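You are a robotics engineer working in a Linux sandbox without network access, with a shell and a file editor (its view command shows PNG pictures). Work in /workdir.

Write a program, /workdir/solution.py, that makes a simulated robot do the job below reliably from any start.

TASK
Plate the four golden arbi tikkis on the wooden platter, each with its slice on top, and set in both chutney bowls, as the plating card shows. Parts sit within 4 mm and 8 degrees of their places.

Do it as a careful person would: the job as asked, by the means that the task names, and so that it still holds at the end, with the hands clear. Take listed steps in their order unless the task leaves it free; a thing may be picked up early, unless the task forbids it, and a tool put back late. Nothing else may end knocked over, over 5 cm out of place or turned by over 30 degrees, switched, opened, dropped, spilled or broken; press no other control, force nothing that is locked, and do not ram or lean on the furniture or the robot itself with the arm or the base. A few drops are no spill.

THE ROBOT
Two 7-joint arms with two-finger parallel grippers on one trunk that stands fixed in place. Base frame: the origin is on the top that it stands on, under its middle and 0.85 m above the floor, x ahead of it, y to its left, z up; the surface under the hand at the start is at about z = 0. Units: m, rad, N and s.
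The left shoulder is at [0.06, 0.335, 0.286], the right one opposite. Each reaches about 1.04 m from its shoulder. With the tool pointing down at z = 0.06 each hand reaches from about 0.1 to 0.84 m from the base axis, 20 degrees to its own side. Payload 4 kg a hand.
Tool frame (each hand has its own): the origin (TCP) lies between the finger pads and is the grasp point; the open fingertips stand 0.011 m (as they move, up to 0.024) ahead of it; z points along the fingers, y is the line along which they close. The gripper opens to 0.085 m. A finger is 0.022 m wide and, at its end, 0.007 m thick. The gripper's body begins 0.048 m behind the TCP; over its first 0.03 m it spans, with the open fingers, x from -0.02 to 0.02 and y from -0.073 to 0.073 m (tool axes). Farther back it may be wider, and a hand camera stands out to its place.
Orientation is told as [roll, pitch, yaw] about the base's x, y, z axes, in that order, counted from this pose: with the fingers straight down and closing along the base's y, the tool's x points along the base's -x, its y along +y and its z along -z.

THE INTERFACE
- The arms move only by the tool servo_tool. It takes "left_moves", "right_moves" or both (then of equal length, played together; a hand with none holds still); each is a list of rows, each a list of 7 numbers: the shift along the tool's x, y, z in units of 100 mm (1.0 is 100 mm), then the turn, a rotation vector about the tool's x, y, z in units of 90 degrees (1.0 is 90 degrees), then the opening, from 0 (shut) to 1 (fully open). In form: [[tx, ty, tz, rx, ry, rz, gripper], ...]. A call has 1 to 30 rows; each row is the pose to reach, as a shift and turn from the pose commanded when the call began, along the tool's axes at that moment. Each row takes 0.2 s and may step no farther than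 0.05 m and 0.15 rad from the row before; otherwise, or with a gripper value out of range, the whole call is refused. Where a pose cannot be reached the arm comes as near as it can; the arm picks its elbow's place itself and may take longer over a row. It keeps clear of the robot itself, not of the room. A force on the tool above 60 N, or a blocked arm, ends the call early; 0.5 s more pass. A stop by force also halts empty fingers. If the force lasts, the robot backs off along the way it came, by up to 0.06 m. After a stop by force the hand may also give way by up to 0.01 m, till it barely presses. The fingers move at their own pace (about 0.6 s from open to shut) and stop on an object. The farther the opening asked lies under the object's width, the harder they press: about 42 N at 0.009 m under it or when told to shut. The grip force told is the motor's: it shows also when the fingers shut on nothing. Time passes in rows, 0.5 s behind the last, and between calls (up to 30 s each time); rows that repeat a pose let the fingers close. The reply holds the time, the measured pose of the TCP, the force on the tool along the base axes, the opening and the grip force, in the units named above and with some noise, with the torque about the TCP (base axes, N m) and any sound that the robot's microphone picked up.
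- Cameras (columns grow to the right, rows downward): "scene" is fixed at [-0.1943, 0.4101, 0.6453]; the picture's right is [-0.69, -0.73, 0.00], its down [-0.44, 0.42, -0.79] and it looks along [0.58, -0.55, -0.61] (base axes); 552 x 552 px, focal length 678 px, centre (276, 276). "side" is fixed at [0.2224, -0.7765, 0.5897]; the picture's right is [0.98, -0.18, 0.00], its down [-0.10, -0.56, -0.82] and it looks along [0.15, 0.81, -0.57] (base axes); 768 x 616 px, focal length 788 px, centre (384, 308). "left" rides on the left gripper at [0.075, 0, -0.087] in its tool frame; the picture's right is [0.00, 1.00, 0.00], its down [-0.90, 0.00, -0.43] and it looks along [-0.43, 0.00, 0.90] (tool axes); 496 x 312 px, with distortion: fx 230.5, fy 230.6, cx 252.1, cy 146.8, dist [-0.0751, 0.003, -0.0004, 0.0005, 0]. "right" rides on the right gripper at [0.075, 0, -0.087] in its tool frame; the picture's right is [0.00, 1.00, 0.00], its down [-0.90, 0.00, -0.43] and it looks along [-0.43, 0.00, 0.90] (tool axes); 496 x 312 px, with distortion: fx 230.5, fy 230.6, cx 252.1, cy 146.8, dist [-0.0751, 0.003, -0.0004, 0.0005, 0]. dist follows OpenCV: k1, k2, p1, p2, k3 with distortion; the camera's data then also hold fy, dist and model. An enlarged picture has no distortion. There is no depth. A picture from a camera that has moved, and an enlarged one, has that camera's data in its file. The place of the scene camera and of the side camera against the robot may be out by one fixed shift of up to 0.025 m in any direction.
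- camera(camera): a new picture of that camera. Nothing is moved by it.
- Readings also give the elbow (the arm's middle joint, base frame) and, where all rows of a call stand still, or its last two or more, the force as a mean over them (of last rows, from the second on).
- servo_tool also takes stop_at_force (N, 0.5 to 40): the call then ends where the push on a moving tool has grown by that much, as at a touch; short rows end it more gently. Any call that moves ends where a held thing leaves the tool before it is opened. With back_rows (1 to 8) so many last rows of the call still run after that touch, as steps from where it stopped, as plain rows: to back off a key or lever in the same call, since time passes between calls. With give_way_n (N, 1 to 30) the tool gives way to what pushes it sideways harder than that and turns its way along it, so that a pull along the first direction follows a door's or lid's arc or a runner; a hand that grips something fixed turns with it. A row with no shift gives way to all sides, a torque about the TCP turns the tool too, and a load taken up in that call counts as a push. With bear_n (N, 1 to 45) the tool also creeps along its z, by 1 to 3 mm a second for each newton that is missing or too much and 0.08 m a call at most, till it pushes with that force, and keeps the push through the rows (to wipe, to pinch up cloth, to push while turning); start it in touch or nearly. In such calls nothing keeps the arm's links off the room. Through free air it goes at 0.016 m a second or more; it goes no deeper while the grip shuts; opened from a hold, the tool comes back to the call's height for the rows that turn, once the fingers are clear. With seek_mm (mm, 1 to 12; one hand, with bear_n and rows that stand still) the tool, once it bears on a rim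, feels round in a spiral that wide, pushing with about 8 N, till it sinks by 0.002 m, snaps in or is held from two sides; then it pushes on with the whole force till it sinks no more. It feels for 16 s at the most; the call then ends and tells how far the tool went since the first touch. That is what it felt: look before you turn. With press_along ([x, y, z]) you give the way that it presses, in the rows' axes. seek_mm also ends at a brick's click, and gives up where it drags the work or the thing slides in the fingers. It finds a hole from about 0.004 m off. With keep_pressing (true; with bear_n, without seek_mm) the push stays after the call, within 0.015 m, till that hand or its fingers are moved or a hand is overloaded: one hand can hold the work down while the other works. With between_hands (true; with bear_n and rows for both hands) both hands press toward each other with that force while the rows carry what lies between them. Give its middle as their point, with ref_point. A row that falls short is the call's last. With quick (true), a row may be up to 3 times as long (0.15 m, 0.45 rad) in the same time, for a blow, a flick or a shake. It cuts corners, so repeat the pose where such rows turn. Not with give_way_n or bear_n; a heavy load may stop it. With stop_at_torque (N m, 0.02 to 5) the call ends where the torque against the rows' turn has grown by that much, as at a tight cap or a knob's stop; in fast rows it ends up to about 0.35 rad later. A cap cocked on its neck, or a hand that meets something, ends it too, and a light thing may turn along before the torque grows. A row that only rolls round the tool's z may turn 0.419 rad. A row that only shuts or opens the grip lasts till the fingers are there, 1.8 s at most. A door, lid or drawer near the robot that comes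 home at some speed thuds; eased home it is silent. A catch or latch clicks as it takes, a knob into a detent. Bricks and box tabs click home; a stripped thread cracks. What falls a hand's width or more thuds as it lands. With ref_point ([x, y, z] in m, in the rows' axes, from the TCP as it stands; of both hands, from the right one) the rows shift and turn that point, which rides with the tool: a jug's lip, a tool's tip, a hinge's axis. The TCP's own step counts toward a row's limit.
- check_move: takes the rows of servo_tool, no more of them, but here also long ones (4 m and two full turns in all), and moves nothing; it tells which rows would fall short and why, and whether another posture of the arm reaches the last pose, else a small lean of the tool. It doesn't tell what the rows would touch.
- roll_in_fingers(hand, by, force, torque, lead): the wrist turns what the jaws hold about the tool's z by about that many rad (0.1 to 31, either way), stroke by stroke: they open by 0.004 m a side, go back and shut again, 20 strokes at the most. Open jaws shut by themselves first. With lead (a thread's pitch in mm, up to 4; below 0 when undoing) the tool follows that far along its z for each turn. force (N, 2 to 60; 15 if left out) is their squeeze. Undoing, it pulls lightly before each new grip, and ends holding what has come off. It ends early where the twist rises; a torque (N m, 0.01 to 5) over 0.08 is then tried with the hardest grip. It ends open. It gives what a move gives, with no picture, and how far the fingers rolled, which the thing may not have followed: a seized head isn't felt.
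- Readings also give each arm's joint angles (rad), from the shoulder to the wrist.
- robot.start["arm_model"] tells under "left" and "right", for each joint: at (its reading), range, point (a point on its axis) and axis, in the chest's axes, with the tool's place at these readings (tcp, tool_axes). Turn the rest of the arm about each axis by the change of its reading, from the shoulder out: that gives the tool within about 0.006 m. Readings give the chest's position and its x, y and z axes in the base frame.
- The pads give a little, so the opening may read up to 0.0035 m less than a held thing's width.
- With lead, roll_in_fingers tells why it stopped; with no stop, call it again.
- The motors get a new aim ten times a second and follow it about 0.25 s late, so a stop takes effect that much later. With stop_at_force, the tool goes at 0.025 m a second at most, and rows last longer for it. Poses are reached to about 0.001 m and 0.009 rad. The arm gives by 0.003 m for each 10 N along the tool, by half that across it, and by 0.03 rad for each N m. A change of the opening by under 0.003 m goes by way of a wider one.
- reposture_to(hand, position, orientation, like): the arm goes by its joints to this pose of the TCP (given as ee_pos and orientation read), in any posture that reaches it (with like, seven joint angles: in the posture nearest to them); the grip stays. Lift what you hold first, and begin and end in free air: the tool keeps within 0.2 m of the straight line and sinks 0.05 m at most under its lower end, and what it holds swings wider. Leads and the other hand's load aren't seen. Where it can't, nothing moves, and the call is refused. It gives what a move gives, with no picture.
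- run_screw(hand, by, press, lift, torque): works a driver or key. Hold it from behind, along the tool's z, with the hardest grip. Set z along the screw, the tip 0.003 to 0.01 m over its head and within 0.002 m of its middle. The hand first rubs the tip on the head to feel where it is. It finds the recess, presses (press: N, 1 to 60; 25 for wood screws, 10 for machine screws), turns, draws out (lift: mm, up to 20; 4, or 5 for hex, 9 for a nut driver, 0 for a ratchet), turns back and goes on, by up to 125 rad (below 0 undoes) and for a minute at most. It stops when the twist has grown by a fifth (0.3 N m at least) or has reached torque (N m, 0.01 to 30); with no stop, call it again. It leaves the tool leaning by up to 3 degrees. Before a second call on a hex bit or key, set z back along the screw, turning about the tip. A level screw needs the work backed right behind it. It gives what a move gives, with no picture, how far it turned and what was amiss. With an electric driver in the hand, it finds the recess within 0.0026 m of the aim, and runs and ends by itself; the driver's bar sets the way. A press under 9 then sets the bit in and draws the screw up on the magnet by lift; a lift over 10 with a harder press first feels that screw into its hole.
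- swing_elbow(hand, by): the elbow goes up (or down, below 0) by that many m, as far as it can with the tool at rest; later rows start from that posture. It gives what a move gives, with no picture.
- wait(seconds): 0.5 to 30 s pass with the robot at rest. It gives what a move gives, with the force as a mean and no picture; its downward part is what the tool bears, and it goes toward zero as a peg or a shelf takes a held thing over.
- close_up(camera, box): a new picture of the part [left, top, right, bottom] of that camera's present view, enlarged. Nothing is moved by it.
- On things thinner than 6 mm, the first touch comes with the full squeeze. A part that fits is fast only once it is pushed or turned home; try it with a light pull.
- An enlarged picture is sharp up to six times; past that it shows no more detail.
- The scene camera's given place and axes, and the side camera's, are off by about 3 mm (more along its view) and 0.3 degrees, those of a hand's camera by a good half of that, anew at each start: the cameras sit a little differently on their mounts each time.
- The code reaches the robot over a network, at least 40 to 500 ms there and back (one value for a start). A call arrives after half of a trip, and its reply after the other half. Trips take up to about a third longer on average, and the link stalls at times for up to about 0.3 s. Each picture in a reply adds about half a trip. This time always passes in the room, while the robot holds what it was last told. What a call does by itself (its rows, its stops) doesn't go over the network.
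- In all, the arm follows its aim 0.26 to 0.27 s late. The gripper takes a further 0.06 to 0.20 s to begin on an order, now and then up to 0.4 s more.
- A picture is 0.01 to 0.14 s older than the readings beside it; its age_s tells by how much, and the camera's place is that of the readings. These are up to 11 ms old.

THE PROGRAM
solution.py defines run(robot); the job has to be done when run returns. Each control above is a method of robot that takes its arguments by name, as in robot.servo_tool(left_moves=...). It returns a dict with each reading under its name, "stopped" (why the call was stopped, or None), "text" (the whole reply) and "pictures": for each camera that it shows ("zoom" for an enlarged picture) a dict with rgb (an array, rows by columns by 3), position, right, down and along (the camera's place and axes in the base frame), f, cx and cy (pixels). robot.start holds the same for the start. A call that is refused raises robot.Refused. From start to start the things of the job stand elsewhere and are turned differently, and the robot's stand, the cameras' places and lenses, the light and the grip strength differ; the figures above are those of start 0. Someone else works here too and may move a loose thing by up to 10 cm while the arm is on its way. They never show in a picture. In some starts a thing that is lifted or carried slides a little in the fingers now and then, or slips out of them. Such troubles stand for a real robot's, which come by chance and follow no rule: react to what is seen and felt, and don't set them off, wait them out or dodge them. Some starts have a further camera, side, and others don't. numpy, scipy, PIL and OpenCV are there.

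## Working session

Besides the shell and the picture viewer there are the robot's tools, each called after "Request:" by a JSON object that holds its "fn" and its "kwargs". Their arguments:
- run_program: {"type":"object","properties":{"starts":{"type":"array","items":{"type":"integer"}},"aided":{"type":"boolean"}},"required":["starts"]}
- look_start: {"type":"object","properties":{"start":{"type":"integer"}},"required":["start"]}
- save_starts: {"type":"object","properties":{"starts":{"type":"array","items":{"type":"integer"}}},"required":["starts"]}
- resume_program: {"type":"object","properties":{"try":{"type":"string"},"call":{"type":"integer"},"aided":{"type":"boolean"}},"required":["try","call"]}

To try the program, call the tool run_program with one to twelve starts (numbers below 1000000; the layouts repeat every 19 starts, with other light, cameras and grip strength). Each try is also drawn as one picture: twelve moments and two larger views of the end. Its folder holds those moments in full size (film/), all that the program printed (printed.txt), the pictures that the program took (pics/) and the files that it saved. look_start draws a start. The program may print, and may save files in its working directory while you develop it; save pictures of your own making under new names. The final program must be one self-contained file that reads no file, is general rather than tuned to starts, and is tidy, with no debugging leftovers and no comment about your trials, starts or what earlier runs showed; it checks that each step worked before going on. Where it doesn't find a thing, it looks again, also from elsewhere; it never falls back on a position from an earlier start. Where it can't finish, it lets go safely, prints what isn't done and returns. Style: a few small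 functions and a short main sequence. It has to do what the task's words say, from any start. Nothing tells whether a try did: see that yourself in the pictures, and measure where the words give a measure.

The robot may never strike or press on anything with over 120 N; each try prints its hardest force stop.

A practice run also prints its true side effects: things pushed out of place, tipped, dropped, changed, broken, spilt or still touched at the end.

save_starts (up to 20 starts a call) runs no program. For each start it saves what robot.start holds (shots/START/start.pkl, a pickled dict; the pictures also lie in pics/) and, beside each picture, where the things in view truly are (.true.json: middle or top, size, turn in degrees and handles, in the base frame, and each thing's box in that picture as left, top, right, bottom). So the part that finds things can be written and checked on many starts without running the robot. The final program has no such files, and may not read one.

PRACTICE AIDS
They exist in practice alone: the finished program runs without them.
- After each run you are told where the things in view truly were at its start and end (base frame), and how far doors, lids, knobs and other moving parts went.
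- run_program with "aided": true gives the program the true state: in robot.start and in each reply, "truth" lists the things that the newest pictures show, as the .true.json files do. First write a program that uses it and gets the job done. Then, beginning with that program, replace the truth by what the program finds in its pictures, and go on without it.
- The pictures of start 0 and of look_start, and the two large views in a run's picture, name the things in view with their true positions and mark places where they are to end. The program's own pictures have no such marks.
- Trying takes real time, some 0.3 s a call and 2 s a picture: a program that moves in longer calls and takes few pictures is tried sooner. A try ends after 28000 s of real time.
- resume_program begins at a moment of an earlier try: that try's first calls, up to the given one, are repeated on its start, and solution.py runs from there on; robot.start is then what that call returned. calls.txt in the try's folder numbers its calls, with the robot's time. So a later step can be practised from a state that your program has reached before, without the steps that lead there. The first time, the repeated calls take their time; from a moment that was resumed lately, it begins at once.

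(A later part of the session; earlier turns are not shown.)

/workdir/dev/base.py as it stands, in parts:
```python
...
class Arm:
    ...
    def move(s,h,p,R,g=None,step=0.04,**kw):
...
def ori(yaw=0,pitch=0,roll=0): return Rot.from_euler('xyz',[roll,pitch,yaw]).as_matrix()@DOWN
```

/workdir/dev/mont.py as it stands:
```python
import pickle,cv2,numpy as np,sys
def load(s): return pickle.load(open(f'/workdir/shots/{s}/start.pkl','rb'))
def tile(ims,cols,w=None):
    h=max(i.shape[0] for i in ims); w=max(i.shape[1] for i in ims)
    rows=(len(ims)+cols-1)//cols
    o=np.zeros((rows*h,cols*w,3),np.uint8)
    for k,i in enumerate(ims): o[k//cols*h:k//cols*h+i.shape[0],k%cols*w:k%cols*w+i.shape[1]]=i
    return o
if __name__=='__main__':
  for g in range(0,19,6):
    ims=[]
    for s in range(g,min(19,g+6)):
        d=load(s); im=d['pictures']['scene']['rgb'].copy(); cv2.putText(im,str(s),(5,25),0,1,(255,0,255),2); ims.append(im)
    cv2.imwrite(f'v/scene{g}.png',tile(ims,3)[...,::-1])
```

View /workdir/v/a.png

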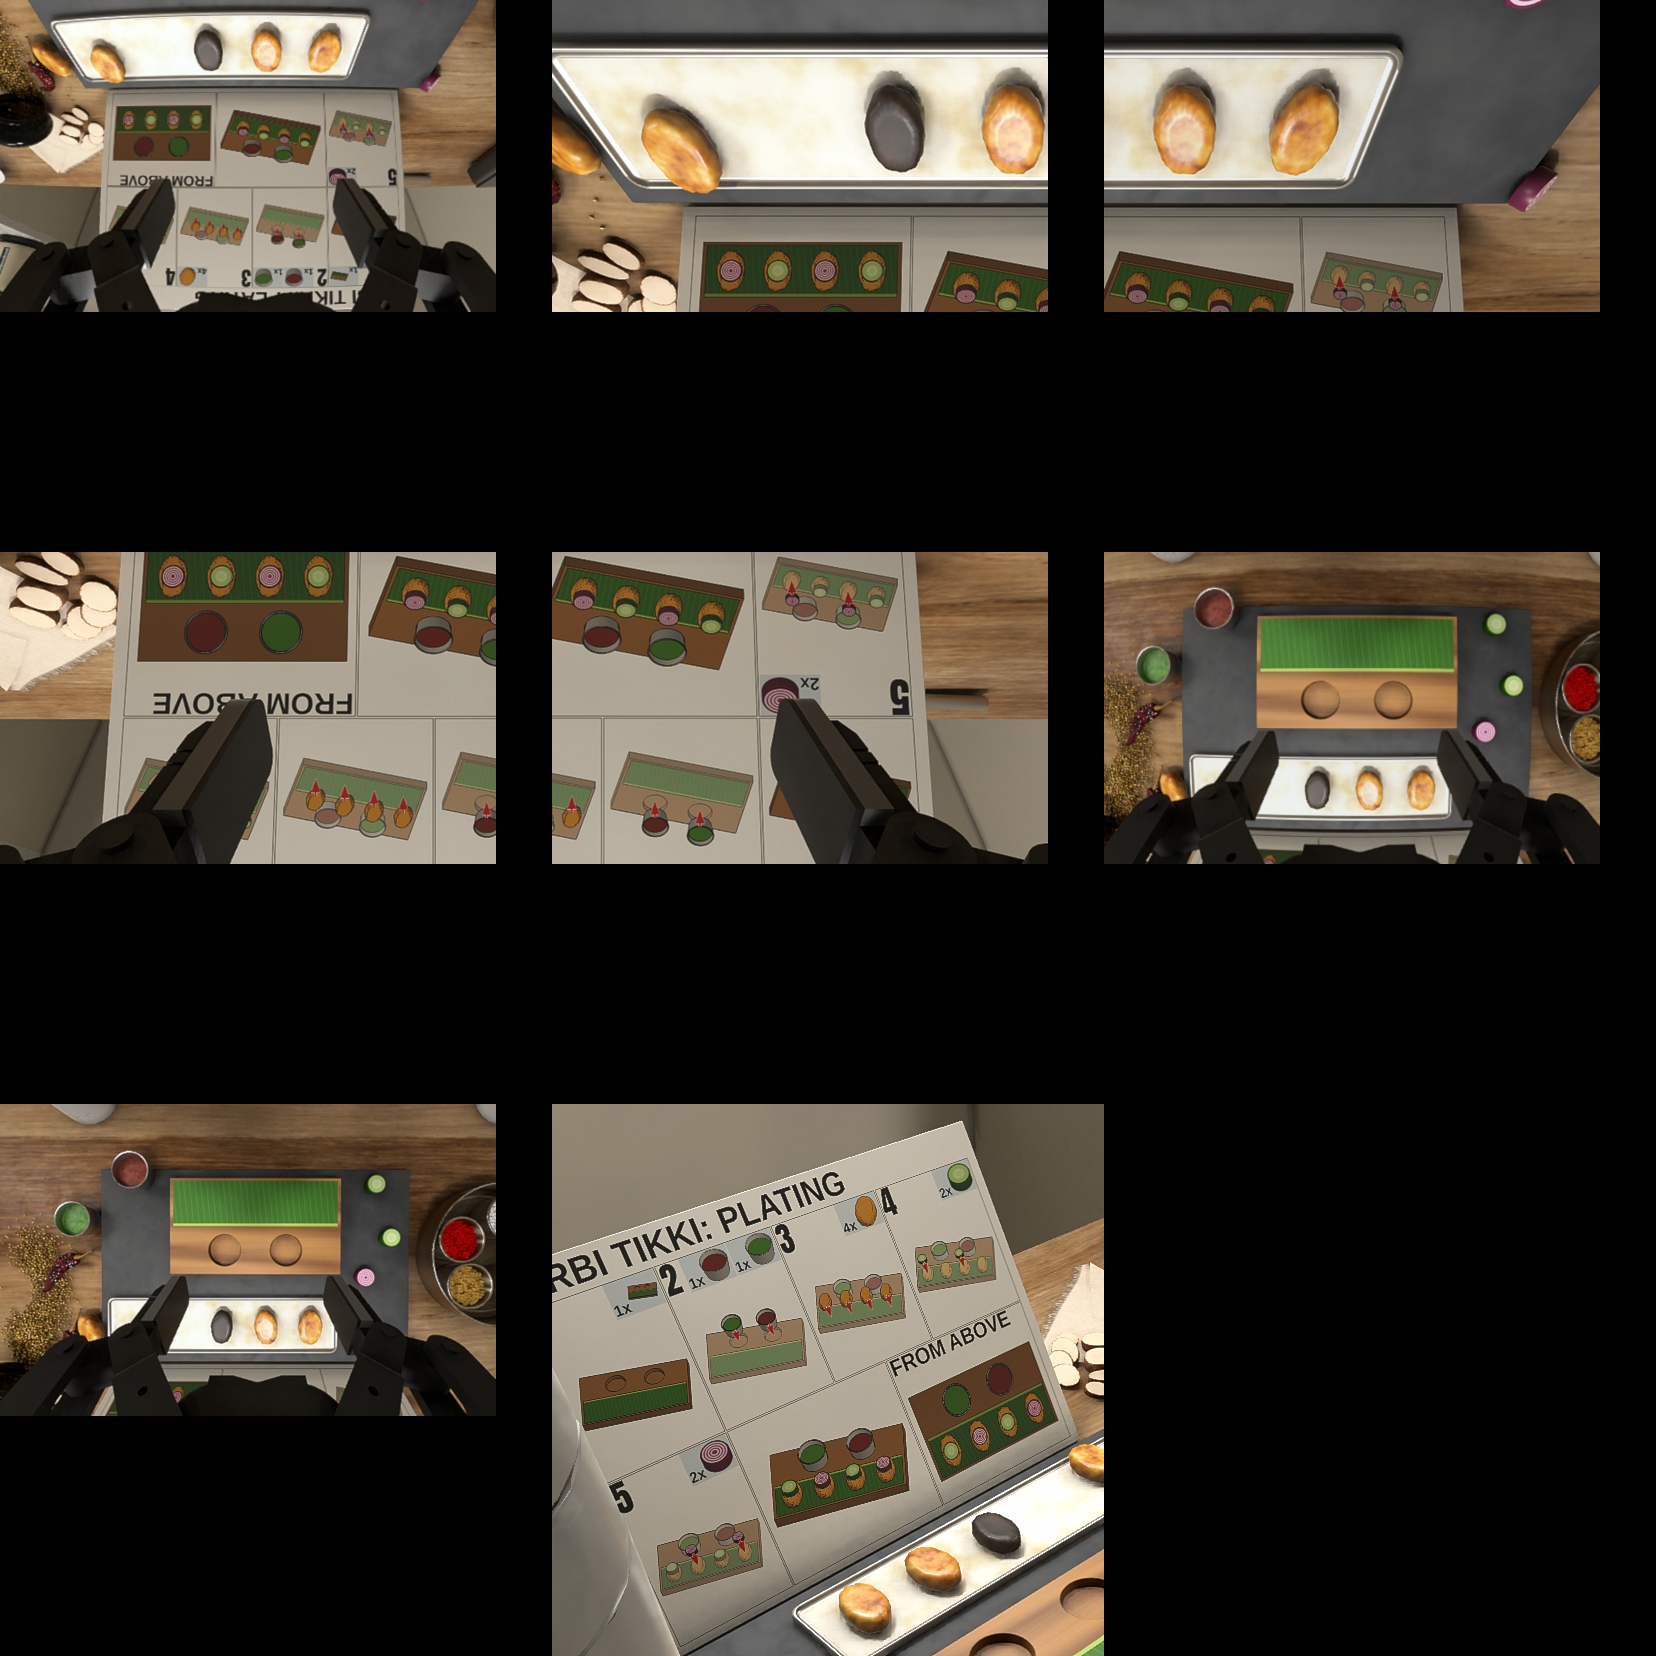

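View /workdir/runs/002_start0/film.png

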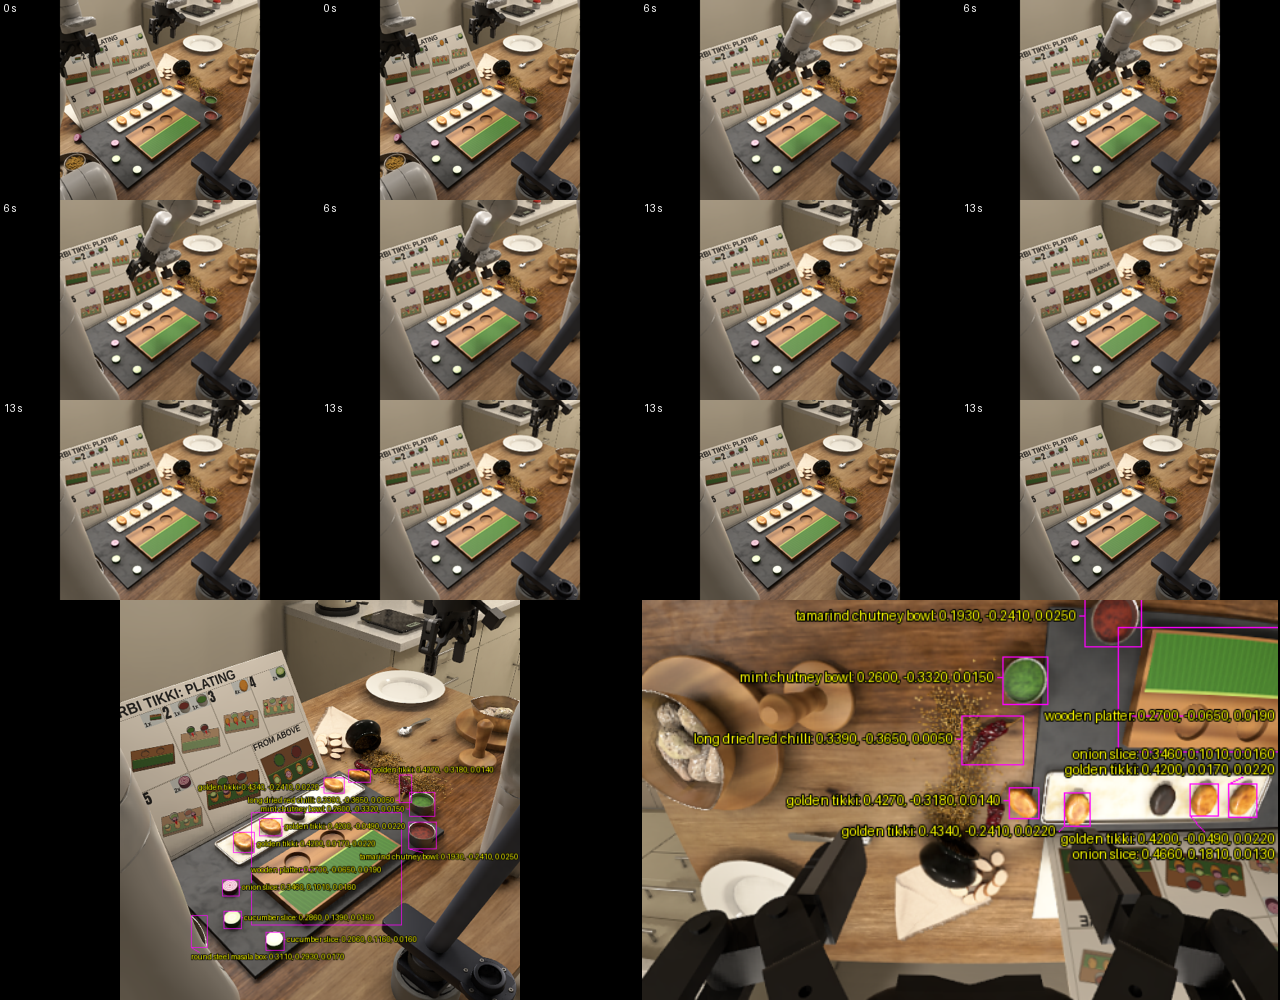

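```bash
cd /workdir; cat dev/base.py > solution.py; cat >> solution.py <<'E'
def proj(p,X):
    d=np.array(X)-p['position']; z=d@p['along']
    return np.array([p['cx']+p['f']*(d@p['right'])/z,p['cy']+p['f']*(d@p['down'])/z])
def run(robot):
    a=Arm(robot)
    r=a.move('left',[0.35,0.35,0.3],ori())
    a.move('right',[0.38,-0.195,0.22],ori(0,-0.5))
    a.move('right',[0.47,-0.195,0.12],ori(0,-0.6)); print(a.last['text'])
    r=robot.camera(camera='right')
    out=[r['pictures']['right']]
    for b in ([150,40,350,170],[170,60,260,170],[245,60,335,170]):
        r=robot.close_up(camera='right',box=b); out.append(r['pictures']['zoom'])
    a.move('right',[0.38,-0.195,0.22],ori(0,-0.5))
    a.move('right',[0.3,-0.4,0.3],ori())
    r=robot.close_up(camera='scene',box=[180,175,280,275]); out.append(r['pictures']['zoom'])
    r=robot.close_up(camera='scene',box=[105,215,205,315]); out.append(r['pictures']['zoom'])
    r=robot.close_up(camera='scene',box=[0,100,250,350]); out.append(r['pictures']['zoom'])
    pickle.dump(out,open('out.pkl','wb'))
E
```

```text
(no output)
```

Request:
{"fn": "run_program", "kwargs": {"starts": [0], "aided": true}}

```text
start 0: the program ran to its end; ended at 12 s after 12 calls; force stops 0; side effects: none; picture: runs/003_start0/film.png
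truly, at the start (base frame, m): wooden platter middle [0.27, -0.065, 0.019], turned -90.0 degrees; golden tikki middle [0.42, 0.017, 0.022], turned -6.0 degrees; golden tikki middle [0.42, -0.049, 0.022], turned 7.0 degrees; golden tikki middle [0.434, -0.241, 0.022], turned 2.0 degrees; golden tikki middle [0.427, -0.318, 0.014], turned 44.0 degrees; cucumber slice middle [0.206, 0.116, 0.016], turned -117.0 degrees; onion slice middle [0.466, 0.181, 0.013], turned 167.0 degrees; cucumber slice middle [0.286, 0.139, 0.016], turned -170.0 degrees; onion slice middle [0.346, 0.101, 0.016], turned -112.0 degrees; mint chutney bowl middle [0.26, -0.332, 0.015], turned 179.0 degrees; tamarind chutney bowl middle [0.193, -0.241, 0.025], turned 157.0 degrees; curled dried red chilli middle [0.443, -0.364, 0.007], turned -90.0 degrees; small black clay pot middle [0.51, -0.423, 0.042], turned -122.0 degrees; smallest raw taro slice middle [0.536, -0.348, 0.004], turned -90.0 degrees; raw taro slice middle [0.576, -0.342, 0.007], turned -91.0 degrees; plating card middle [0.583, -0.065, 0.133], turned -90.0 degrees
truly, at the end (base frame, m): wooden platter middle [0.27, -0.065, 0.019], turned -90.0 degrees; golden tikki middle [0.42, 0.017, 0.022], turned -6.0 degrees; golden tikki middle [0.42, -0.049, 0.022], turned 7.0 degrees; golden tikki middle [0.434, -0.241, 0.022], turned 2.0 degrees; golden tikki middle [0.427, -0.318, 0.014], turned 44.0 degrees; cucumber slice middle [0.206, 0.116, 0.016], turned -117.0 degrees; onion slice middle [0.466, 0.181, 0.013], turned 167.0 degrees; cucumber slice middle [0.286, 0.139, 0.016], turned -170.0 degrees; onion slice middle [0.346, 0.101, 0.016], turned -112.0 degrees; mint chutney bowl middle [0.26, -0.332, 0.015], turned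 179.0 degrees; tamarind chutney bowl middle [0.193, -0.241, 0.025], turned 157.0 degrees; hob's higher key middle [0.4, 0.475, 0.058], slid to -0.0 (shut 0.0, open 0.002); dry mango powder cup middle [0.356, 0.32, 0.018], turned -90.0 degrees; turmeric cup middle [0.298, 0.361, 0.018], turned -90.0 degrees; long dried red chilli middle [0.339, -0.365, 0.005], turned -90.0 degrees; round steel masala box middle [0.311, 0.293, 0.017], turned -90.0 degrees
truly, parts that move: hob's higher key slides from 0 (shut) to 2 (open) mm: -0 at the start, -0 to -0 on the way, -0 at the end
t: 7.6
left_ee_pos: [0.3499, 0.3498, 0.2994]
left_orientation: [0.0, 0.0, 0.0]
left_wrist_force: [0.2, 0.2, -0.6]
left_moment: [-0.05, 0.01, -0.02]
left_width: 0.085
left_gripper_force: 0.1
left_joint angles: [-1.506, 0.136, -1.546, 1.88, 0.143, 1.262, 3.058]
left_elbow: [0.0518, 0.3783, 0.7054]
right_ee_pos: [0.4714, -0.193, 0.118]
right_orientation: [-0.002, -0.597, 0.0]
right_wrist_force: [-0.2, 0.6, 0.6]
right_moment: [0.01, 0.01, 0.01]
right_width: 0.085
right_gripper_force: 0.1
right_joint angles: [-0.07, 0.564, -0.794, 2.367, 1.878, 0.719, 0.853]
right_elbow: [0.2796, -0.3529, 0.6457]
right joints allow a turn about the tool's z of: [4.014, -3.491]
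chest position: [0.0001, -0.0001, 0.2858]
chest axes: [[1.0, 0.0, 0.0], [0.0, 1.0, 0.0], [0.0, 0.0, 1.0]]
```

```bash
cd /workdir; python3 - <<'E'
import sys; sys.path.insert(0,'dev')
from mont import *
o=pickle.load(open('runs/003_start0/out.pkl','rb'))
cv2.imwrite('v/a.png',tile([p['rgb'] for p in o[1:]],3)[...,::-1])
E
```

```text
(no output)
```

View /workdir/v/a.png

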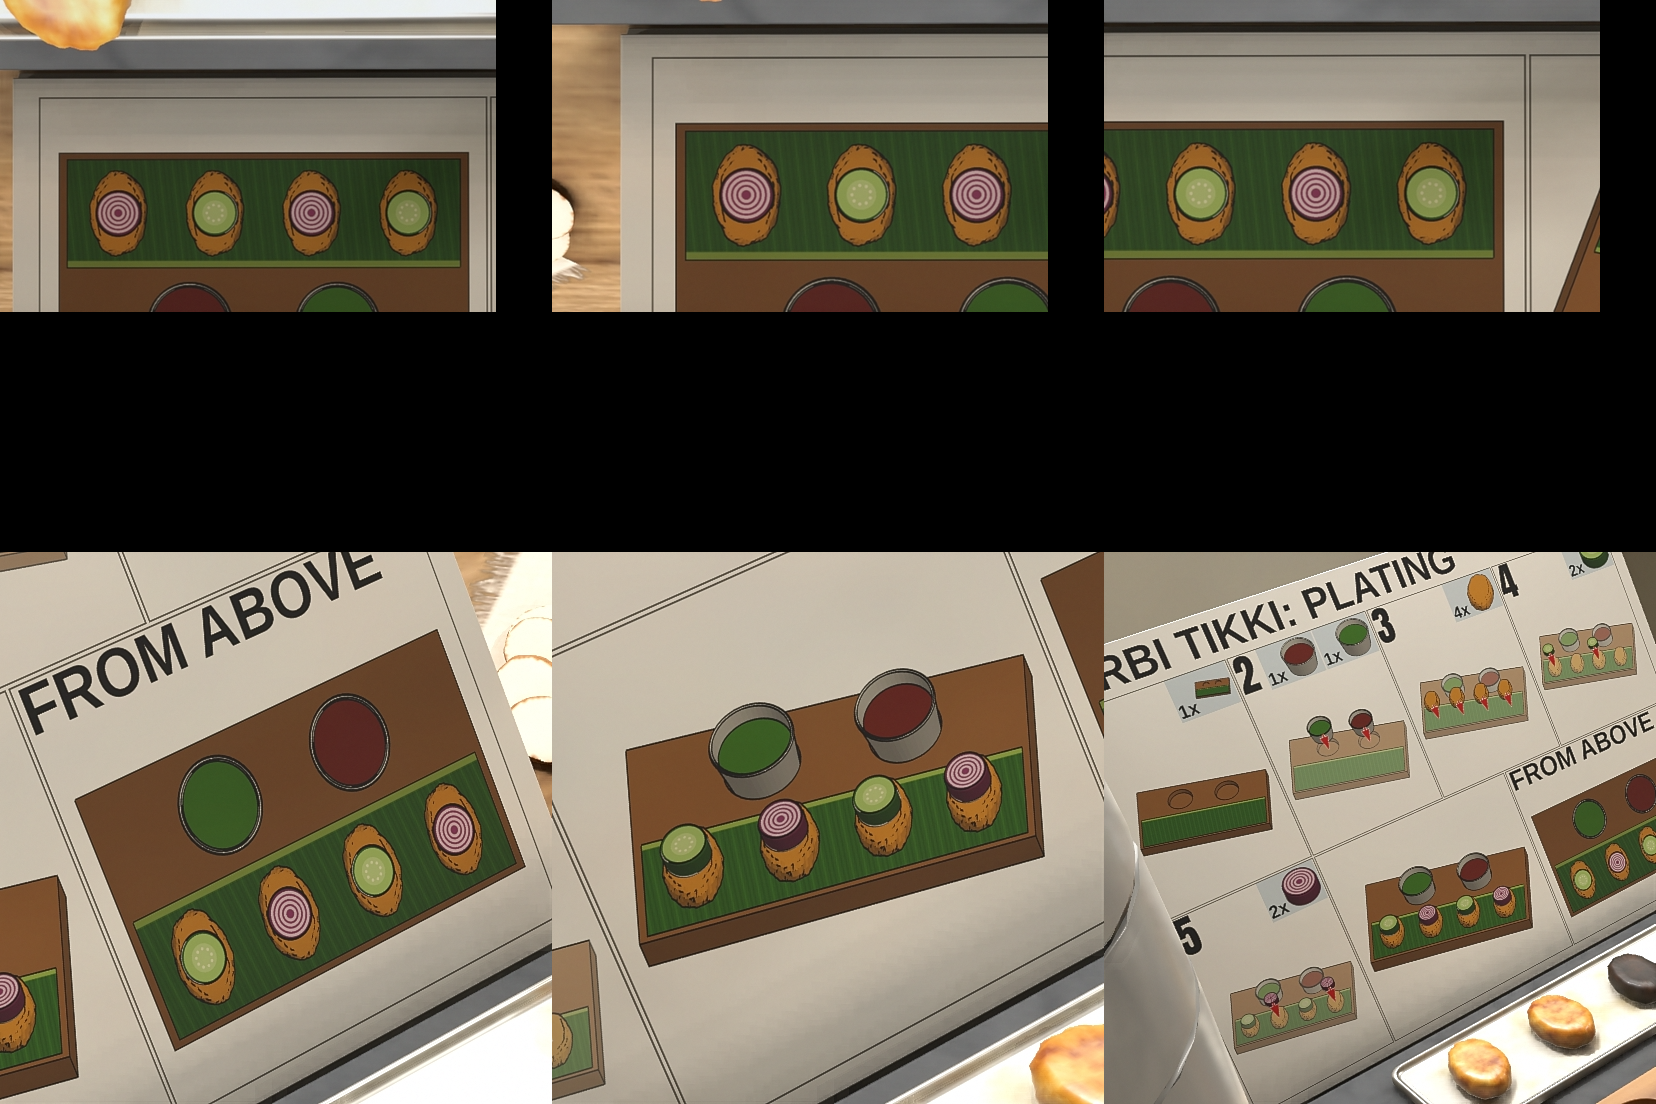

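```bash
cd /workdir; python3 - <<'E'
import sys; sys.path.insert(0,'dev')
from mont import *
o=pickle.load(open('runs/003_start0/out.pkl','rb'))
im=o[4]['rgb']
g=cv2.cvtColor(im,cv2.COLOR_RGB2GRAY)
c=np.float32([[75,800-552],[437,630-552],[525,866-552],[175,1050-552]])
# refine the corners by fitting the dark outline
from scipy.ndimage import map_coordinates
L=[]
for i in range(4):
    a,b=c[i],c[(i+1)%4]; t=(b-a)/np.linalg.norm(b-a); n=np.array([-t[1],t[0]]); P=[]
    for s in np.linspace(.05,.95,40):
        q=a+(b-a)*s; d=np.linspace(-3,3,61); v=map_coordinates(g.astype(float),[(q[1]+d*n[1]),(q[0]+d*n[0])],order=3); P.append(q+d[v.argmin()]*n)
    vx,vy,x,y=cv2.fitLine(np.float32(P),cv2.DIST_HUBER,0,.01,.01).ravel(); L.append(np.cross([x,y,1],[x+vx,y+vy,1]))
c2=np.float32([(lambda h:h[:2]/h[2])(np.cross(L[i-1],L[i])) for i in range(4)]); print(c2)
S=6
H=cv2.getPerspectiveTransform(c2,np.float32([[0,0],[250,0],[250,140],[0,140]])*S+30)
w=cv2.warpPerspective(im,H,(250*S+60,140*S+60),flags=cv2.INTER_CUBIC)
hsv=cv2.cvtColor(w,cv2.COLOR_RGB2HSV).astype(int)
R,G,B=[w[...,k].astype(int) for k in range(3)]
for nm,m in dict(tikki=((R>G)|(R>90)),mint=(G>R+15),tam=(R>1.9*G)).items():
    m=m.astype(np.uint8)
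    if nm=='tikki': m[:30+76*S]=0; m[30+135*S:]=0; m[:,:30+7*S]=0; m[:,30+243*S:]=0; m=cv2.morphologyEx(m,cv2.MORPH_CLOSE,np.ones((15,15)))
    else: m[30+68*S:]=0
    for cn in cv2.findContours(m,cv2.RETR_EXTERNAL,cv2.CHAIN_APPROX_NONE)[0]:
        if cv2.contourArea(cn)>500*S*S:
            (x,y),(a,b),an=cv2.fitEllipse(cv2.convexHull(cn)); print(nm,round((x-30)/S-125,2),round(70-(y-30)/S,2),round(a/S,1),round(b/S,1),round(an,1))
for x in (-88.5,-29.5,29.5,88.5): cv2.drawMarker(w,(int(30+(125+x)*S),int(30+(70+34)*S)),(0,0,255),0,30,1)
cv2.imwrite('v/a.png',w[...,::-1])
E
```

```text
[[ 74.36885 247.67334]
 [436.18     77.52052]
 [524.32697 313.85696]
 [174.91203 497.90482]]
tikki 88.93 -33.17 35.7 52.6 179.9
tikki 29.78 -33.13 35.7 52.4 179.7
tikki -29.38 -33.16 35.7 52.4 179.9
tikki -88.47 -33.15 35.6 52.5 0.0
mint -44.99 35.01 45.1 45.3 146.4
tam 45.16 35.07 43.9 45.0 137.8
```

View /workdir/v/a.png

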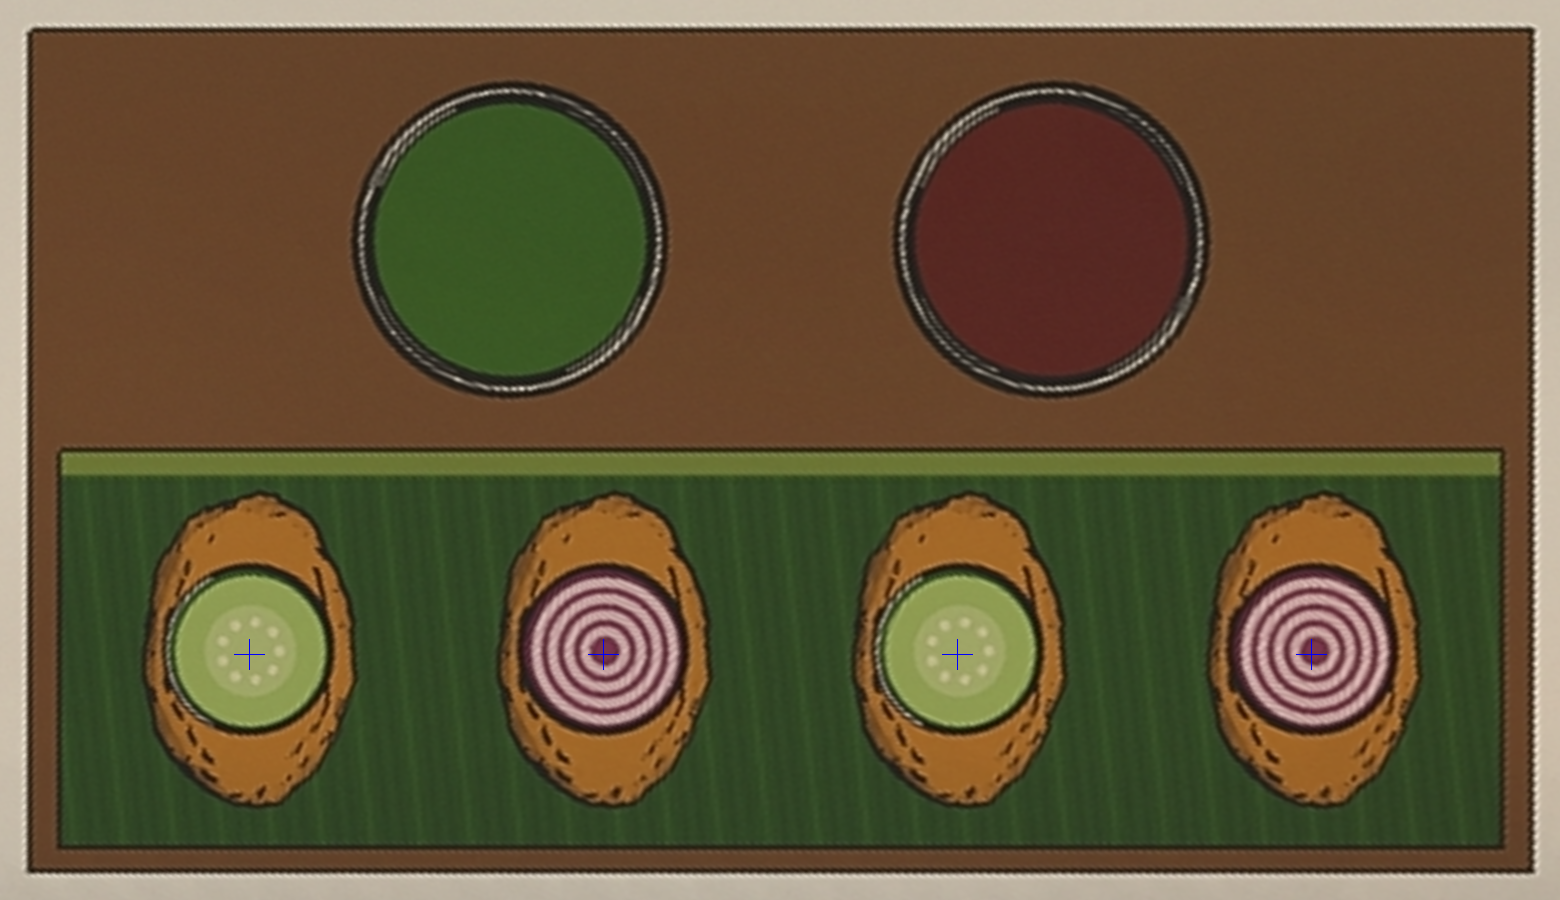

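```bash
cd /workdir; cat dev/base.py > solution.py; cat >> solution.py <<'E'
def proj(p,X):
    d=np.array(X)-p['position']; z=d@p['along']
    return np.array([p['cx']+p['f']*(d@p['right'])/z,p['cy']+p['f']*(d@p['down'])/z])
def rows(a,h,poses):
    p0,R0=a.cmd[h]
    return [[float(x) for x in [*(R0.T@(np.array(p)-p0)*10),*(Rot.from_matrix(R0.T@R).as_rotvec()/(np.pi/2)),1]] for p,R in poses]
def run(robot):
    a=Arm(robot); out=[]
    a.move('left',[0.35,0.35,0.3],ori())
    for tgt,yaw in (([0.144,-0.245,0.04],0),([0.144,-0.245,0.04],-1.57),([0.11,-0.05,0.04],0),([0.11,-0.05,0.04],-3),([0.2,0.3,0.04],0)):
        r=robot.check_move(right_moves=rows(a,'right',[(np.array(tgt)+[0,0,.1],ori(yaw)),(tgt,ori(yaw))]))
        print(tgt,yaw,{k:v for k,v in r.items() if k not in('truth',)})
    a.move('right',[0.3,-0.235,0.2],ori(-np.pi/2))
    side=robot.start['pictures']['side']
    for w in (0.085,0.07,0.055,0.04,0.028,0.0):
        a.move('right',[0.3,-0.235,0.045],ori(-np.pi/2),g=w/0.085)
        a.move('right',[0.3,-0.235,0.045],ori(-np.pi/2),g=w/0.085)
        c=proj(side,[0.3,-0.235,0.1])
        if w in(0.085,0.055,0.028): out.append(robot.close_up(camera='side',box=[int(c[0]-120),int(c[1]-100),int(c[0]+120),int(c[1]+92)])['pictures']['zoom'])
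        r=a.move('right',[0.3,-0.235,0.015],ori(-np.pi/2),step=0.002,stop_at_force=3)
        print(w,r['right_width'],r['right_ee_pos'],r['right_wrist_force'],r['t'])
    a.move('right',[0.3,-0.235,0.045],ori(-np.pi/2))
    a.move('right',[0.3,-0.235,0.045],ori(0))
    out.append(robot.close_up(camera='side',box=[int(c[0]-150),int(c[1]-150),int(c[0]+150),int(c[1]+92)])['pictures']['zoom'])
    print(r['text'])
    a.move('right',[0.3,-0.235,0.2],ori(0))
    pickle.dump(out,open('out.pkl','wb'))
E
```

```text
(no output)
```

Request:
{"fn": "run_program", "kwargs": {"starts": [0], "aided": true}}

```text
start 0: the program ran to its end; ended at 42 s after 32 calls; force stops 0; side effects: none; picture: runs/004_start0/film.png
truly, at the start (base frame, m): wooden platter middle [0.27, -0.065, 0.019], turned -90.0 degrees; golden tikki middle [0.42, 0.017, 0.022], turned -6.0 degrees; golden tikki middle [0.42, -0.049, 0.022], turned 7.0 degrees; golden tikki middle [0.434, -0.241, 0.022], turned 2.0 degrees; golden tikki middle [0.427, -0.318, 0.014], turned 44.0 degrees; cucumber slice middle [0.206, 0.116, 0.016], turned -117.0 degrees; onion slice middle [0.466, 0.181, 0.013], turned 167.0 degrees; cucumber slice middle [0.286, 0.139, 0.016], turned -170.0 degrees; onion slice middle [0.346, 0.101, 0.016], turned -112.0 degrees; mint chutney bowl middle [0.26, -0.332, 0.015], turned 179.0 degrees; tamarind chutney bowl middle [0.193, -0.241, 0.025], turned 157.0 degrees; curled dried red chilli middle [0.443, -0.364, 0.007], turned -90.0 degrees; small black clay pot middle [0.51, -0.423, 0.042], turned -122.0 degrees; smallest raw taro slice middle [0.536, -0.348, 0.004], turned -90.0 degrees; raw taro slice middle [0.576, -0.342, 0.007], turned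 -91.0 degrees; plating card middle [0.583, -0.065, 0.133], turned -90.0 degrees
truly, at the end (base frame, m): wooden platter middle [0.27, -0.065, 0.019], turned -90.0 degrees; golden tikki middle [0.42, 0.017, 0.022], turned -6.0 degrees; golden tikki middle [0.42, -0.049, 0.022], turned 7.0 degrees; golden tikki middle [0.434, -0.241, 0.022], turned 2.0 degrees; golden tikki middle [0.427, -0.318, 0.014], turned 44.0 degrees; cucumber slice middle [0.206, 0.116, 0.016], turned -117.0 degrees; onion slice middle [0.466, 0.181, 0.013], turned 167.0 degrees; cucumber slice middle [0.286, 0.139, 0.016], turned -170.0 degrees; onion slice middle [0.346, 0.101, 0.016], turned -112.0 degrees; mint chutney bowl middle [0.26, -0.332, 0.015], turned 179.0 degrees; tamarind chutney bowl middle [0.193, -0.241, 0.025], turned 157.0 degrees; long dried red chilli middle [0.339, -0.365, 0.005], turned -90.0 degrees; burnt tikki middle [0.42, -0.115, 0.022], turned -2.0 degrees; draining tray middle [0.42, -0.115, 0.014], turned -90.0 degrees; slate board middle [0.33, -0.065, 0.005], turned -90.0 degrees; curled dried red chilli middle [0.443, -0.364, 0.007], turned -90.0 degrees
truly, parts that move: hob's higher key slides from 0 (shut) to 2 (open) mm: -0 at the start, -0 to -0 on the way, -0 at the end
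ld meet the other arm; short by 0.019 m and 0.0 rad; no clear posture reaches the last pose from here; it does with the tool turned by [0.0, 0.262, 0.0] rad about the base axes)', 'pictures': {}}
stopped stopped in row 14 (right hand): the force on the tool changed by as much as was asked; the commanded pose now lies on the row's line, as far along as the tool got
0.085 0.085 [0.3, -0.2345, 0.0209] [0.7, 0.4, 0.7] 13.4
stopped stopped in row 11 (right hand): the force on the tool changed by as much as was asked; the commanded pose now lies on the row's line, as far along as the tool got
0.07 0.0704 [0.2996, -0.2345, 0.0262] [0.2, 0.0, 0.9] 18.4
stopped stopped in row 9 (right hand): the force on the tool changed by as much as was asked; the commanded pose now lies on the row's line, as far along as the tool got
0.055 0.055 [0.2999, -0.2349, 0.0299] [1.1, -0.4, 1.9] 23.0
stopped stopped in row 8 (right hand): the force on the tool changed by as much as was asked; the commanded pose now lies on the row's line, as far along as the tool got
0.04 0.0402 [0.3009, -0.2364, 0.0325] [-0.3, 0.9, 0.6] 27.3
stopped stopped in row 8 (right hand): the force on the tool changed by as much as was asked; the commanded pose now lies on the row's line, as far along as the tool got
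0.028 0.0283 [0.2993, -0.2342, 0.0337] [1.1, 0.8, 0.9] 31.7
stopped stopped in row 8 (right hand): the force on the tool changed by as much as was asked; the commanded pose now lies on the row's line, as far along as the tool got
0.0 0.0 [0.2996, -0.2346, 0.034] [0.1, -0.4, 1.1] 35.9
t: 35.9
left_ee_pos: [0.35, 0.35, 0.2995]
left_orientation: [0.0, 0.0, 0.0]
left_wrist_force: [-0.1, 0.1, 0.3]
left_moment: [-0.02, 0.01, -0.03]
left_width: 0.085
left_gripper_force: 0.1
left_joint angles: [-1.504, 0.136, -1.545, 1.878, 0.143, 1.262, 3.058]
left_elbow: [0.0489, 0.3826, 0.702]
right_ee_pos: [0.2996, -0.2346, 0.034]
right_orientation: [0.002, 0.002, -1.574]
right_wrist_force: [0.1, -0.4, 1.1]
right_moment: [-0.03, -0.01, 0.03]
right_width: 0.0
right_gripper_force: 31.6
right_joint angles: [0.166, 0.531, -0.272, 2.457, 0.684, 0.215, 0.492]
right_elbow: [0.2687, -0.3002, 0.6524]
right joints allow a turn about the tool's z of: [5.585, -3.316]
chest position: [0.0001, -0.0001, 0.2858]
chest axes: [[1.0, 0.0, 0.0], [0.0, 1.0, 0.0], [0.0, 0.0, 1.0]]
stopped in row 8 (right hand): the force on the tool changed by as much as was asked; the commanded pose now lies on the row's line, as far along as the tool got
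```

```bash
cd /workdir; d=$(ls -d runs/*|tail -1); head -c 5000 $d/printed.txt; python3 - <<E
import sys; sys.path.insert(0,'dev')
from mont import *
o=pickle.load(open('$d/out.pkl','rb'))
cv2.imwrite('v/a.png',tile([p['rgb'] for p in o],2)[...,::-1])
E
```

```text
[0.144, -0.245, 0.04] 0 {'stopped': None, 'text': 'right hand would fall short: row 1, 2 (row 1: joint 4, 7 at its end (1 is at the shoulder); short by 0.046 m and 0.0 rad; no clear posture reaches the last pose from here; it does with the tool turned by [-0.524, 0.0, 0.0] rad about the base axes)', 'right hand would fall short': 'row 1, 2 (row 1: joint 4, 7 at its end (1 is at the shoulder); short by 0.046 m and 0.0 rad; no clear posture reaches the last pose from here; it does with the tool turned by [-0.524, 0.0, 0.0] rad about the base axes)', 'pictures': {}}
[0.144, -0.245, 0.04] -1.57 {'stopped': None, 'text': 'right hand would fall short: row 1, 2 (row 1: joint 4 at its end (1 is at the shoulder); short by 0.05 m and 0.209 rad; no clear posture reaches the last pose from here; it does with the tool turned by [0.0, 0.524, 0.0] rad about the base axes)', 'right hand would fall short': 'row 1, 2 (row 1: joint 4 at its end (1 is at the shoulder); short by 0.05 m and 0.209 rad; no clear posture reaches the last pose from here; it does with the tool turned by [0.0, 0.524, 0.0] rad about the base axes)', 'pictures': {}}
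[0.11, -0.05, 0.04] 0 {'stopped': None, 'text': 'every row is in reach', 'every row is in reach': '', 'pictures': {}}
[0.11, -0.05, 0.04] -3 {'stopped': None, 'text': 'every row is in reach', 'every row is in reach': '', 'pictures': {}}
[0.2, 0.3, 0.04] 0 {'stopped': None, 'text': 'right hand would fall short: row 1, 2 (row 1: the arm would meet the other arm; short by 0.019 m and 0.0 rad; no clear posture reaches the last pose from here; it does with the tool turned by [0.0, 0.262, 0.0] rad about the base axes)', 'right hand would fall short': 'row 1, 2 (row 1: the arm would meet the other arm; short by 0.019 m and 0.0 rad; no clear posture reaches the last pose from here; it does with the tool turned by [0.0, 0.262, 0.0] rad about the base axes)', 'pictures': {}}
stopped stopped in row 14 (right hand): the force on the tool changed by as much as was asked; the commanded pose now lies on the row's line, as far along as the tool got
0.085 0.085 [0.3, -0.2345, 0.0209] [0.7, 0.4, 0.7] 13.4
stopped stopped in row 11 (right hand): the force on the tool changed by as much as was asked; the commanded pose now lies on the row's line, as far along as the tool got
0.07 0.0704 [0.2996, -0.2345, 0.0262] [0.2, 0.0, 0.9] 18.4
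stopped stopped in row 9 (right hand): the force on the tool changed by as much as was asked; the commanded pose now lies on the row's line, as far along as the tool got
0.055 0.055 [0.2999, -0.2349, 0.0299] [1.1, -0.4, 1.9] 23.0
stopped stopped in row 8 (right hand): the force on the tool changed by as much as was asked; the commanded pose now lies on the row's line, as far along as the tool got
0.04 0.0402 [0.3009, -0.2364, 0.0325] [-0.3, 0.9, 0.6] 27.3
stopped stopped in row 8 (right hand): the force on the tool changed by as much as was asked; the commanded pose now lies on the row's line, as far along as the tool got
0.028 0.0283 [0.2993, -0.2342, 0.0337] [1.1, 0.8, 0.9] 31.7
stopped stopped in row 8 (right hand): the force on the tool changed by as much as was asked; the commanded pose now lies on the row's line, as far along as the tool got
0.0 0.0 [0.2996, -0.2346, 0.034] [0.1, -0.4, 1.1] 35.9
t: 35.9
left_ee_pos: [0.35, 0.35, 0.2995]
left_orientation: [0.0, 0.0, 0.0]
left_wrist_force: [-0.1, 0.1, 0.3]
left_moment: [-0.02, 0.01, -0.03]
left_width: 0.085
left_gripper_force: 0.1
left_joint angles: [-1.504, 0.136, -1.545, 1.878, 0.143, 1.262, 3.058]
left_elbow: [0.0489, 0.3826, 0.702]
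right_ee_pos: [0.2996, -0.2346, 0.034]
right_orientation: [0.002, 0.002, -1.574]
right_wrist_force: [0.1, -0.4, 1.1]
right_moment: [-0.03, -0.01, 0.03]
right_width: 0.0
right_gripper_force: 31.6
right_joint angles: [0.166, 0.531, -0.272, 2.457, 0.684, 0.215, 0.492]
right_elbow: [0.2687, -0.3002, 0.6524]
right joints allow a turn about the tool's z of: [5.585, -3.316]
chest position: [0.0001, -0.0001, 0.2858]
chest axes: [[1.0, 0.0, 0.0], [0.0, 1.0, 0.0], [0.0, 0.0, 1.0]]
stopped in row 8 (right hand): the force on the tool changed by as much as was asked; the commanded pose now lies on the row's line, as far along as the tool got
```

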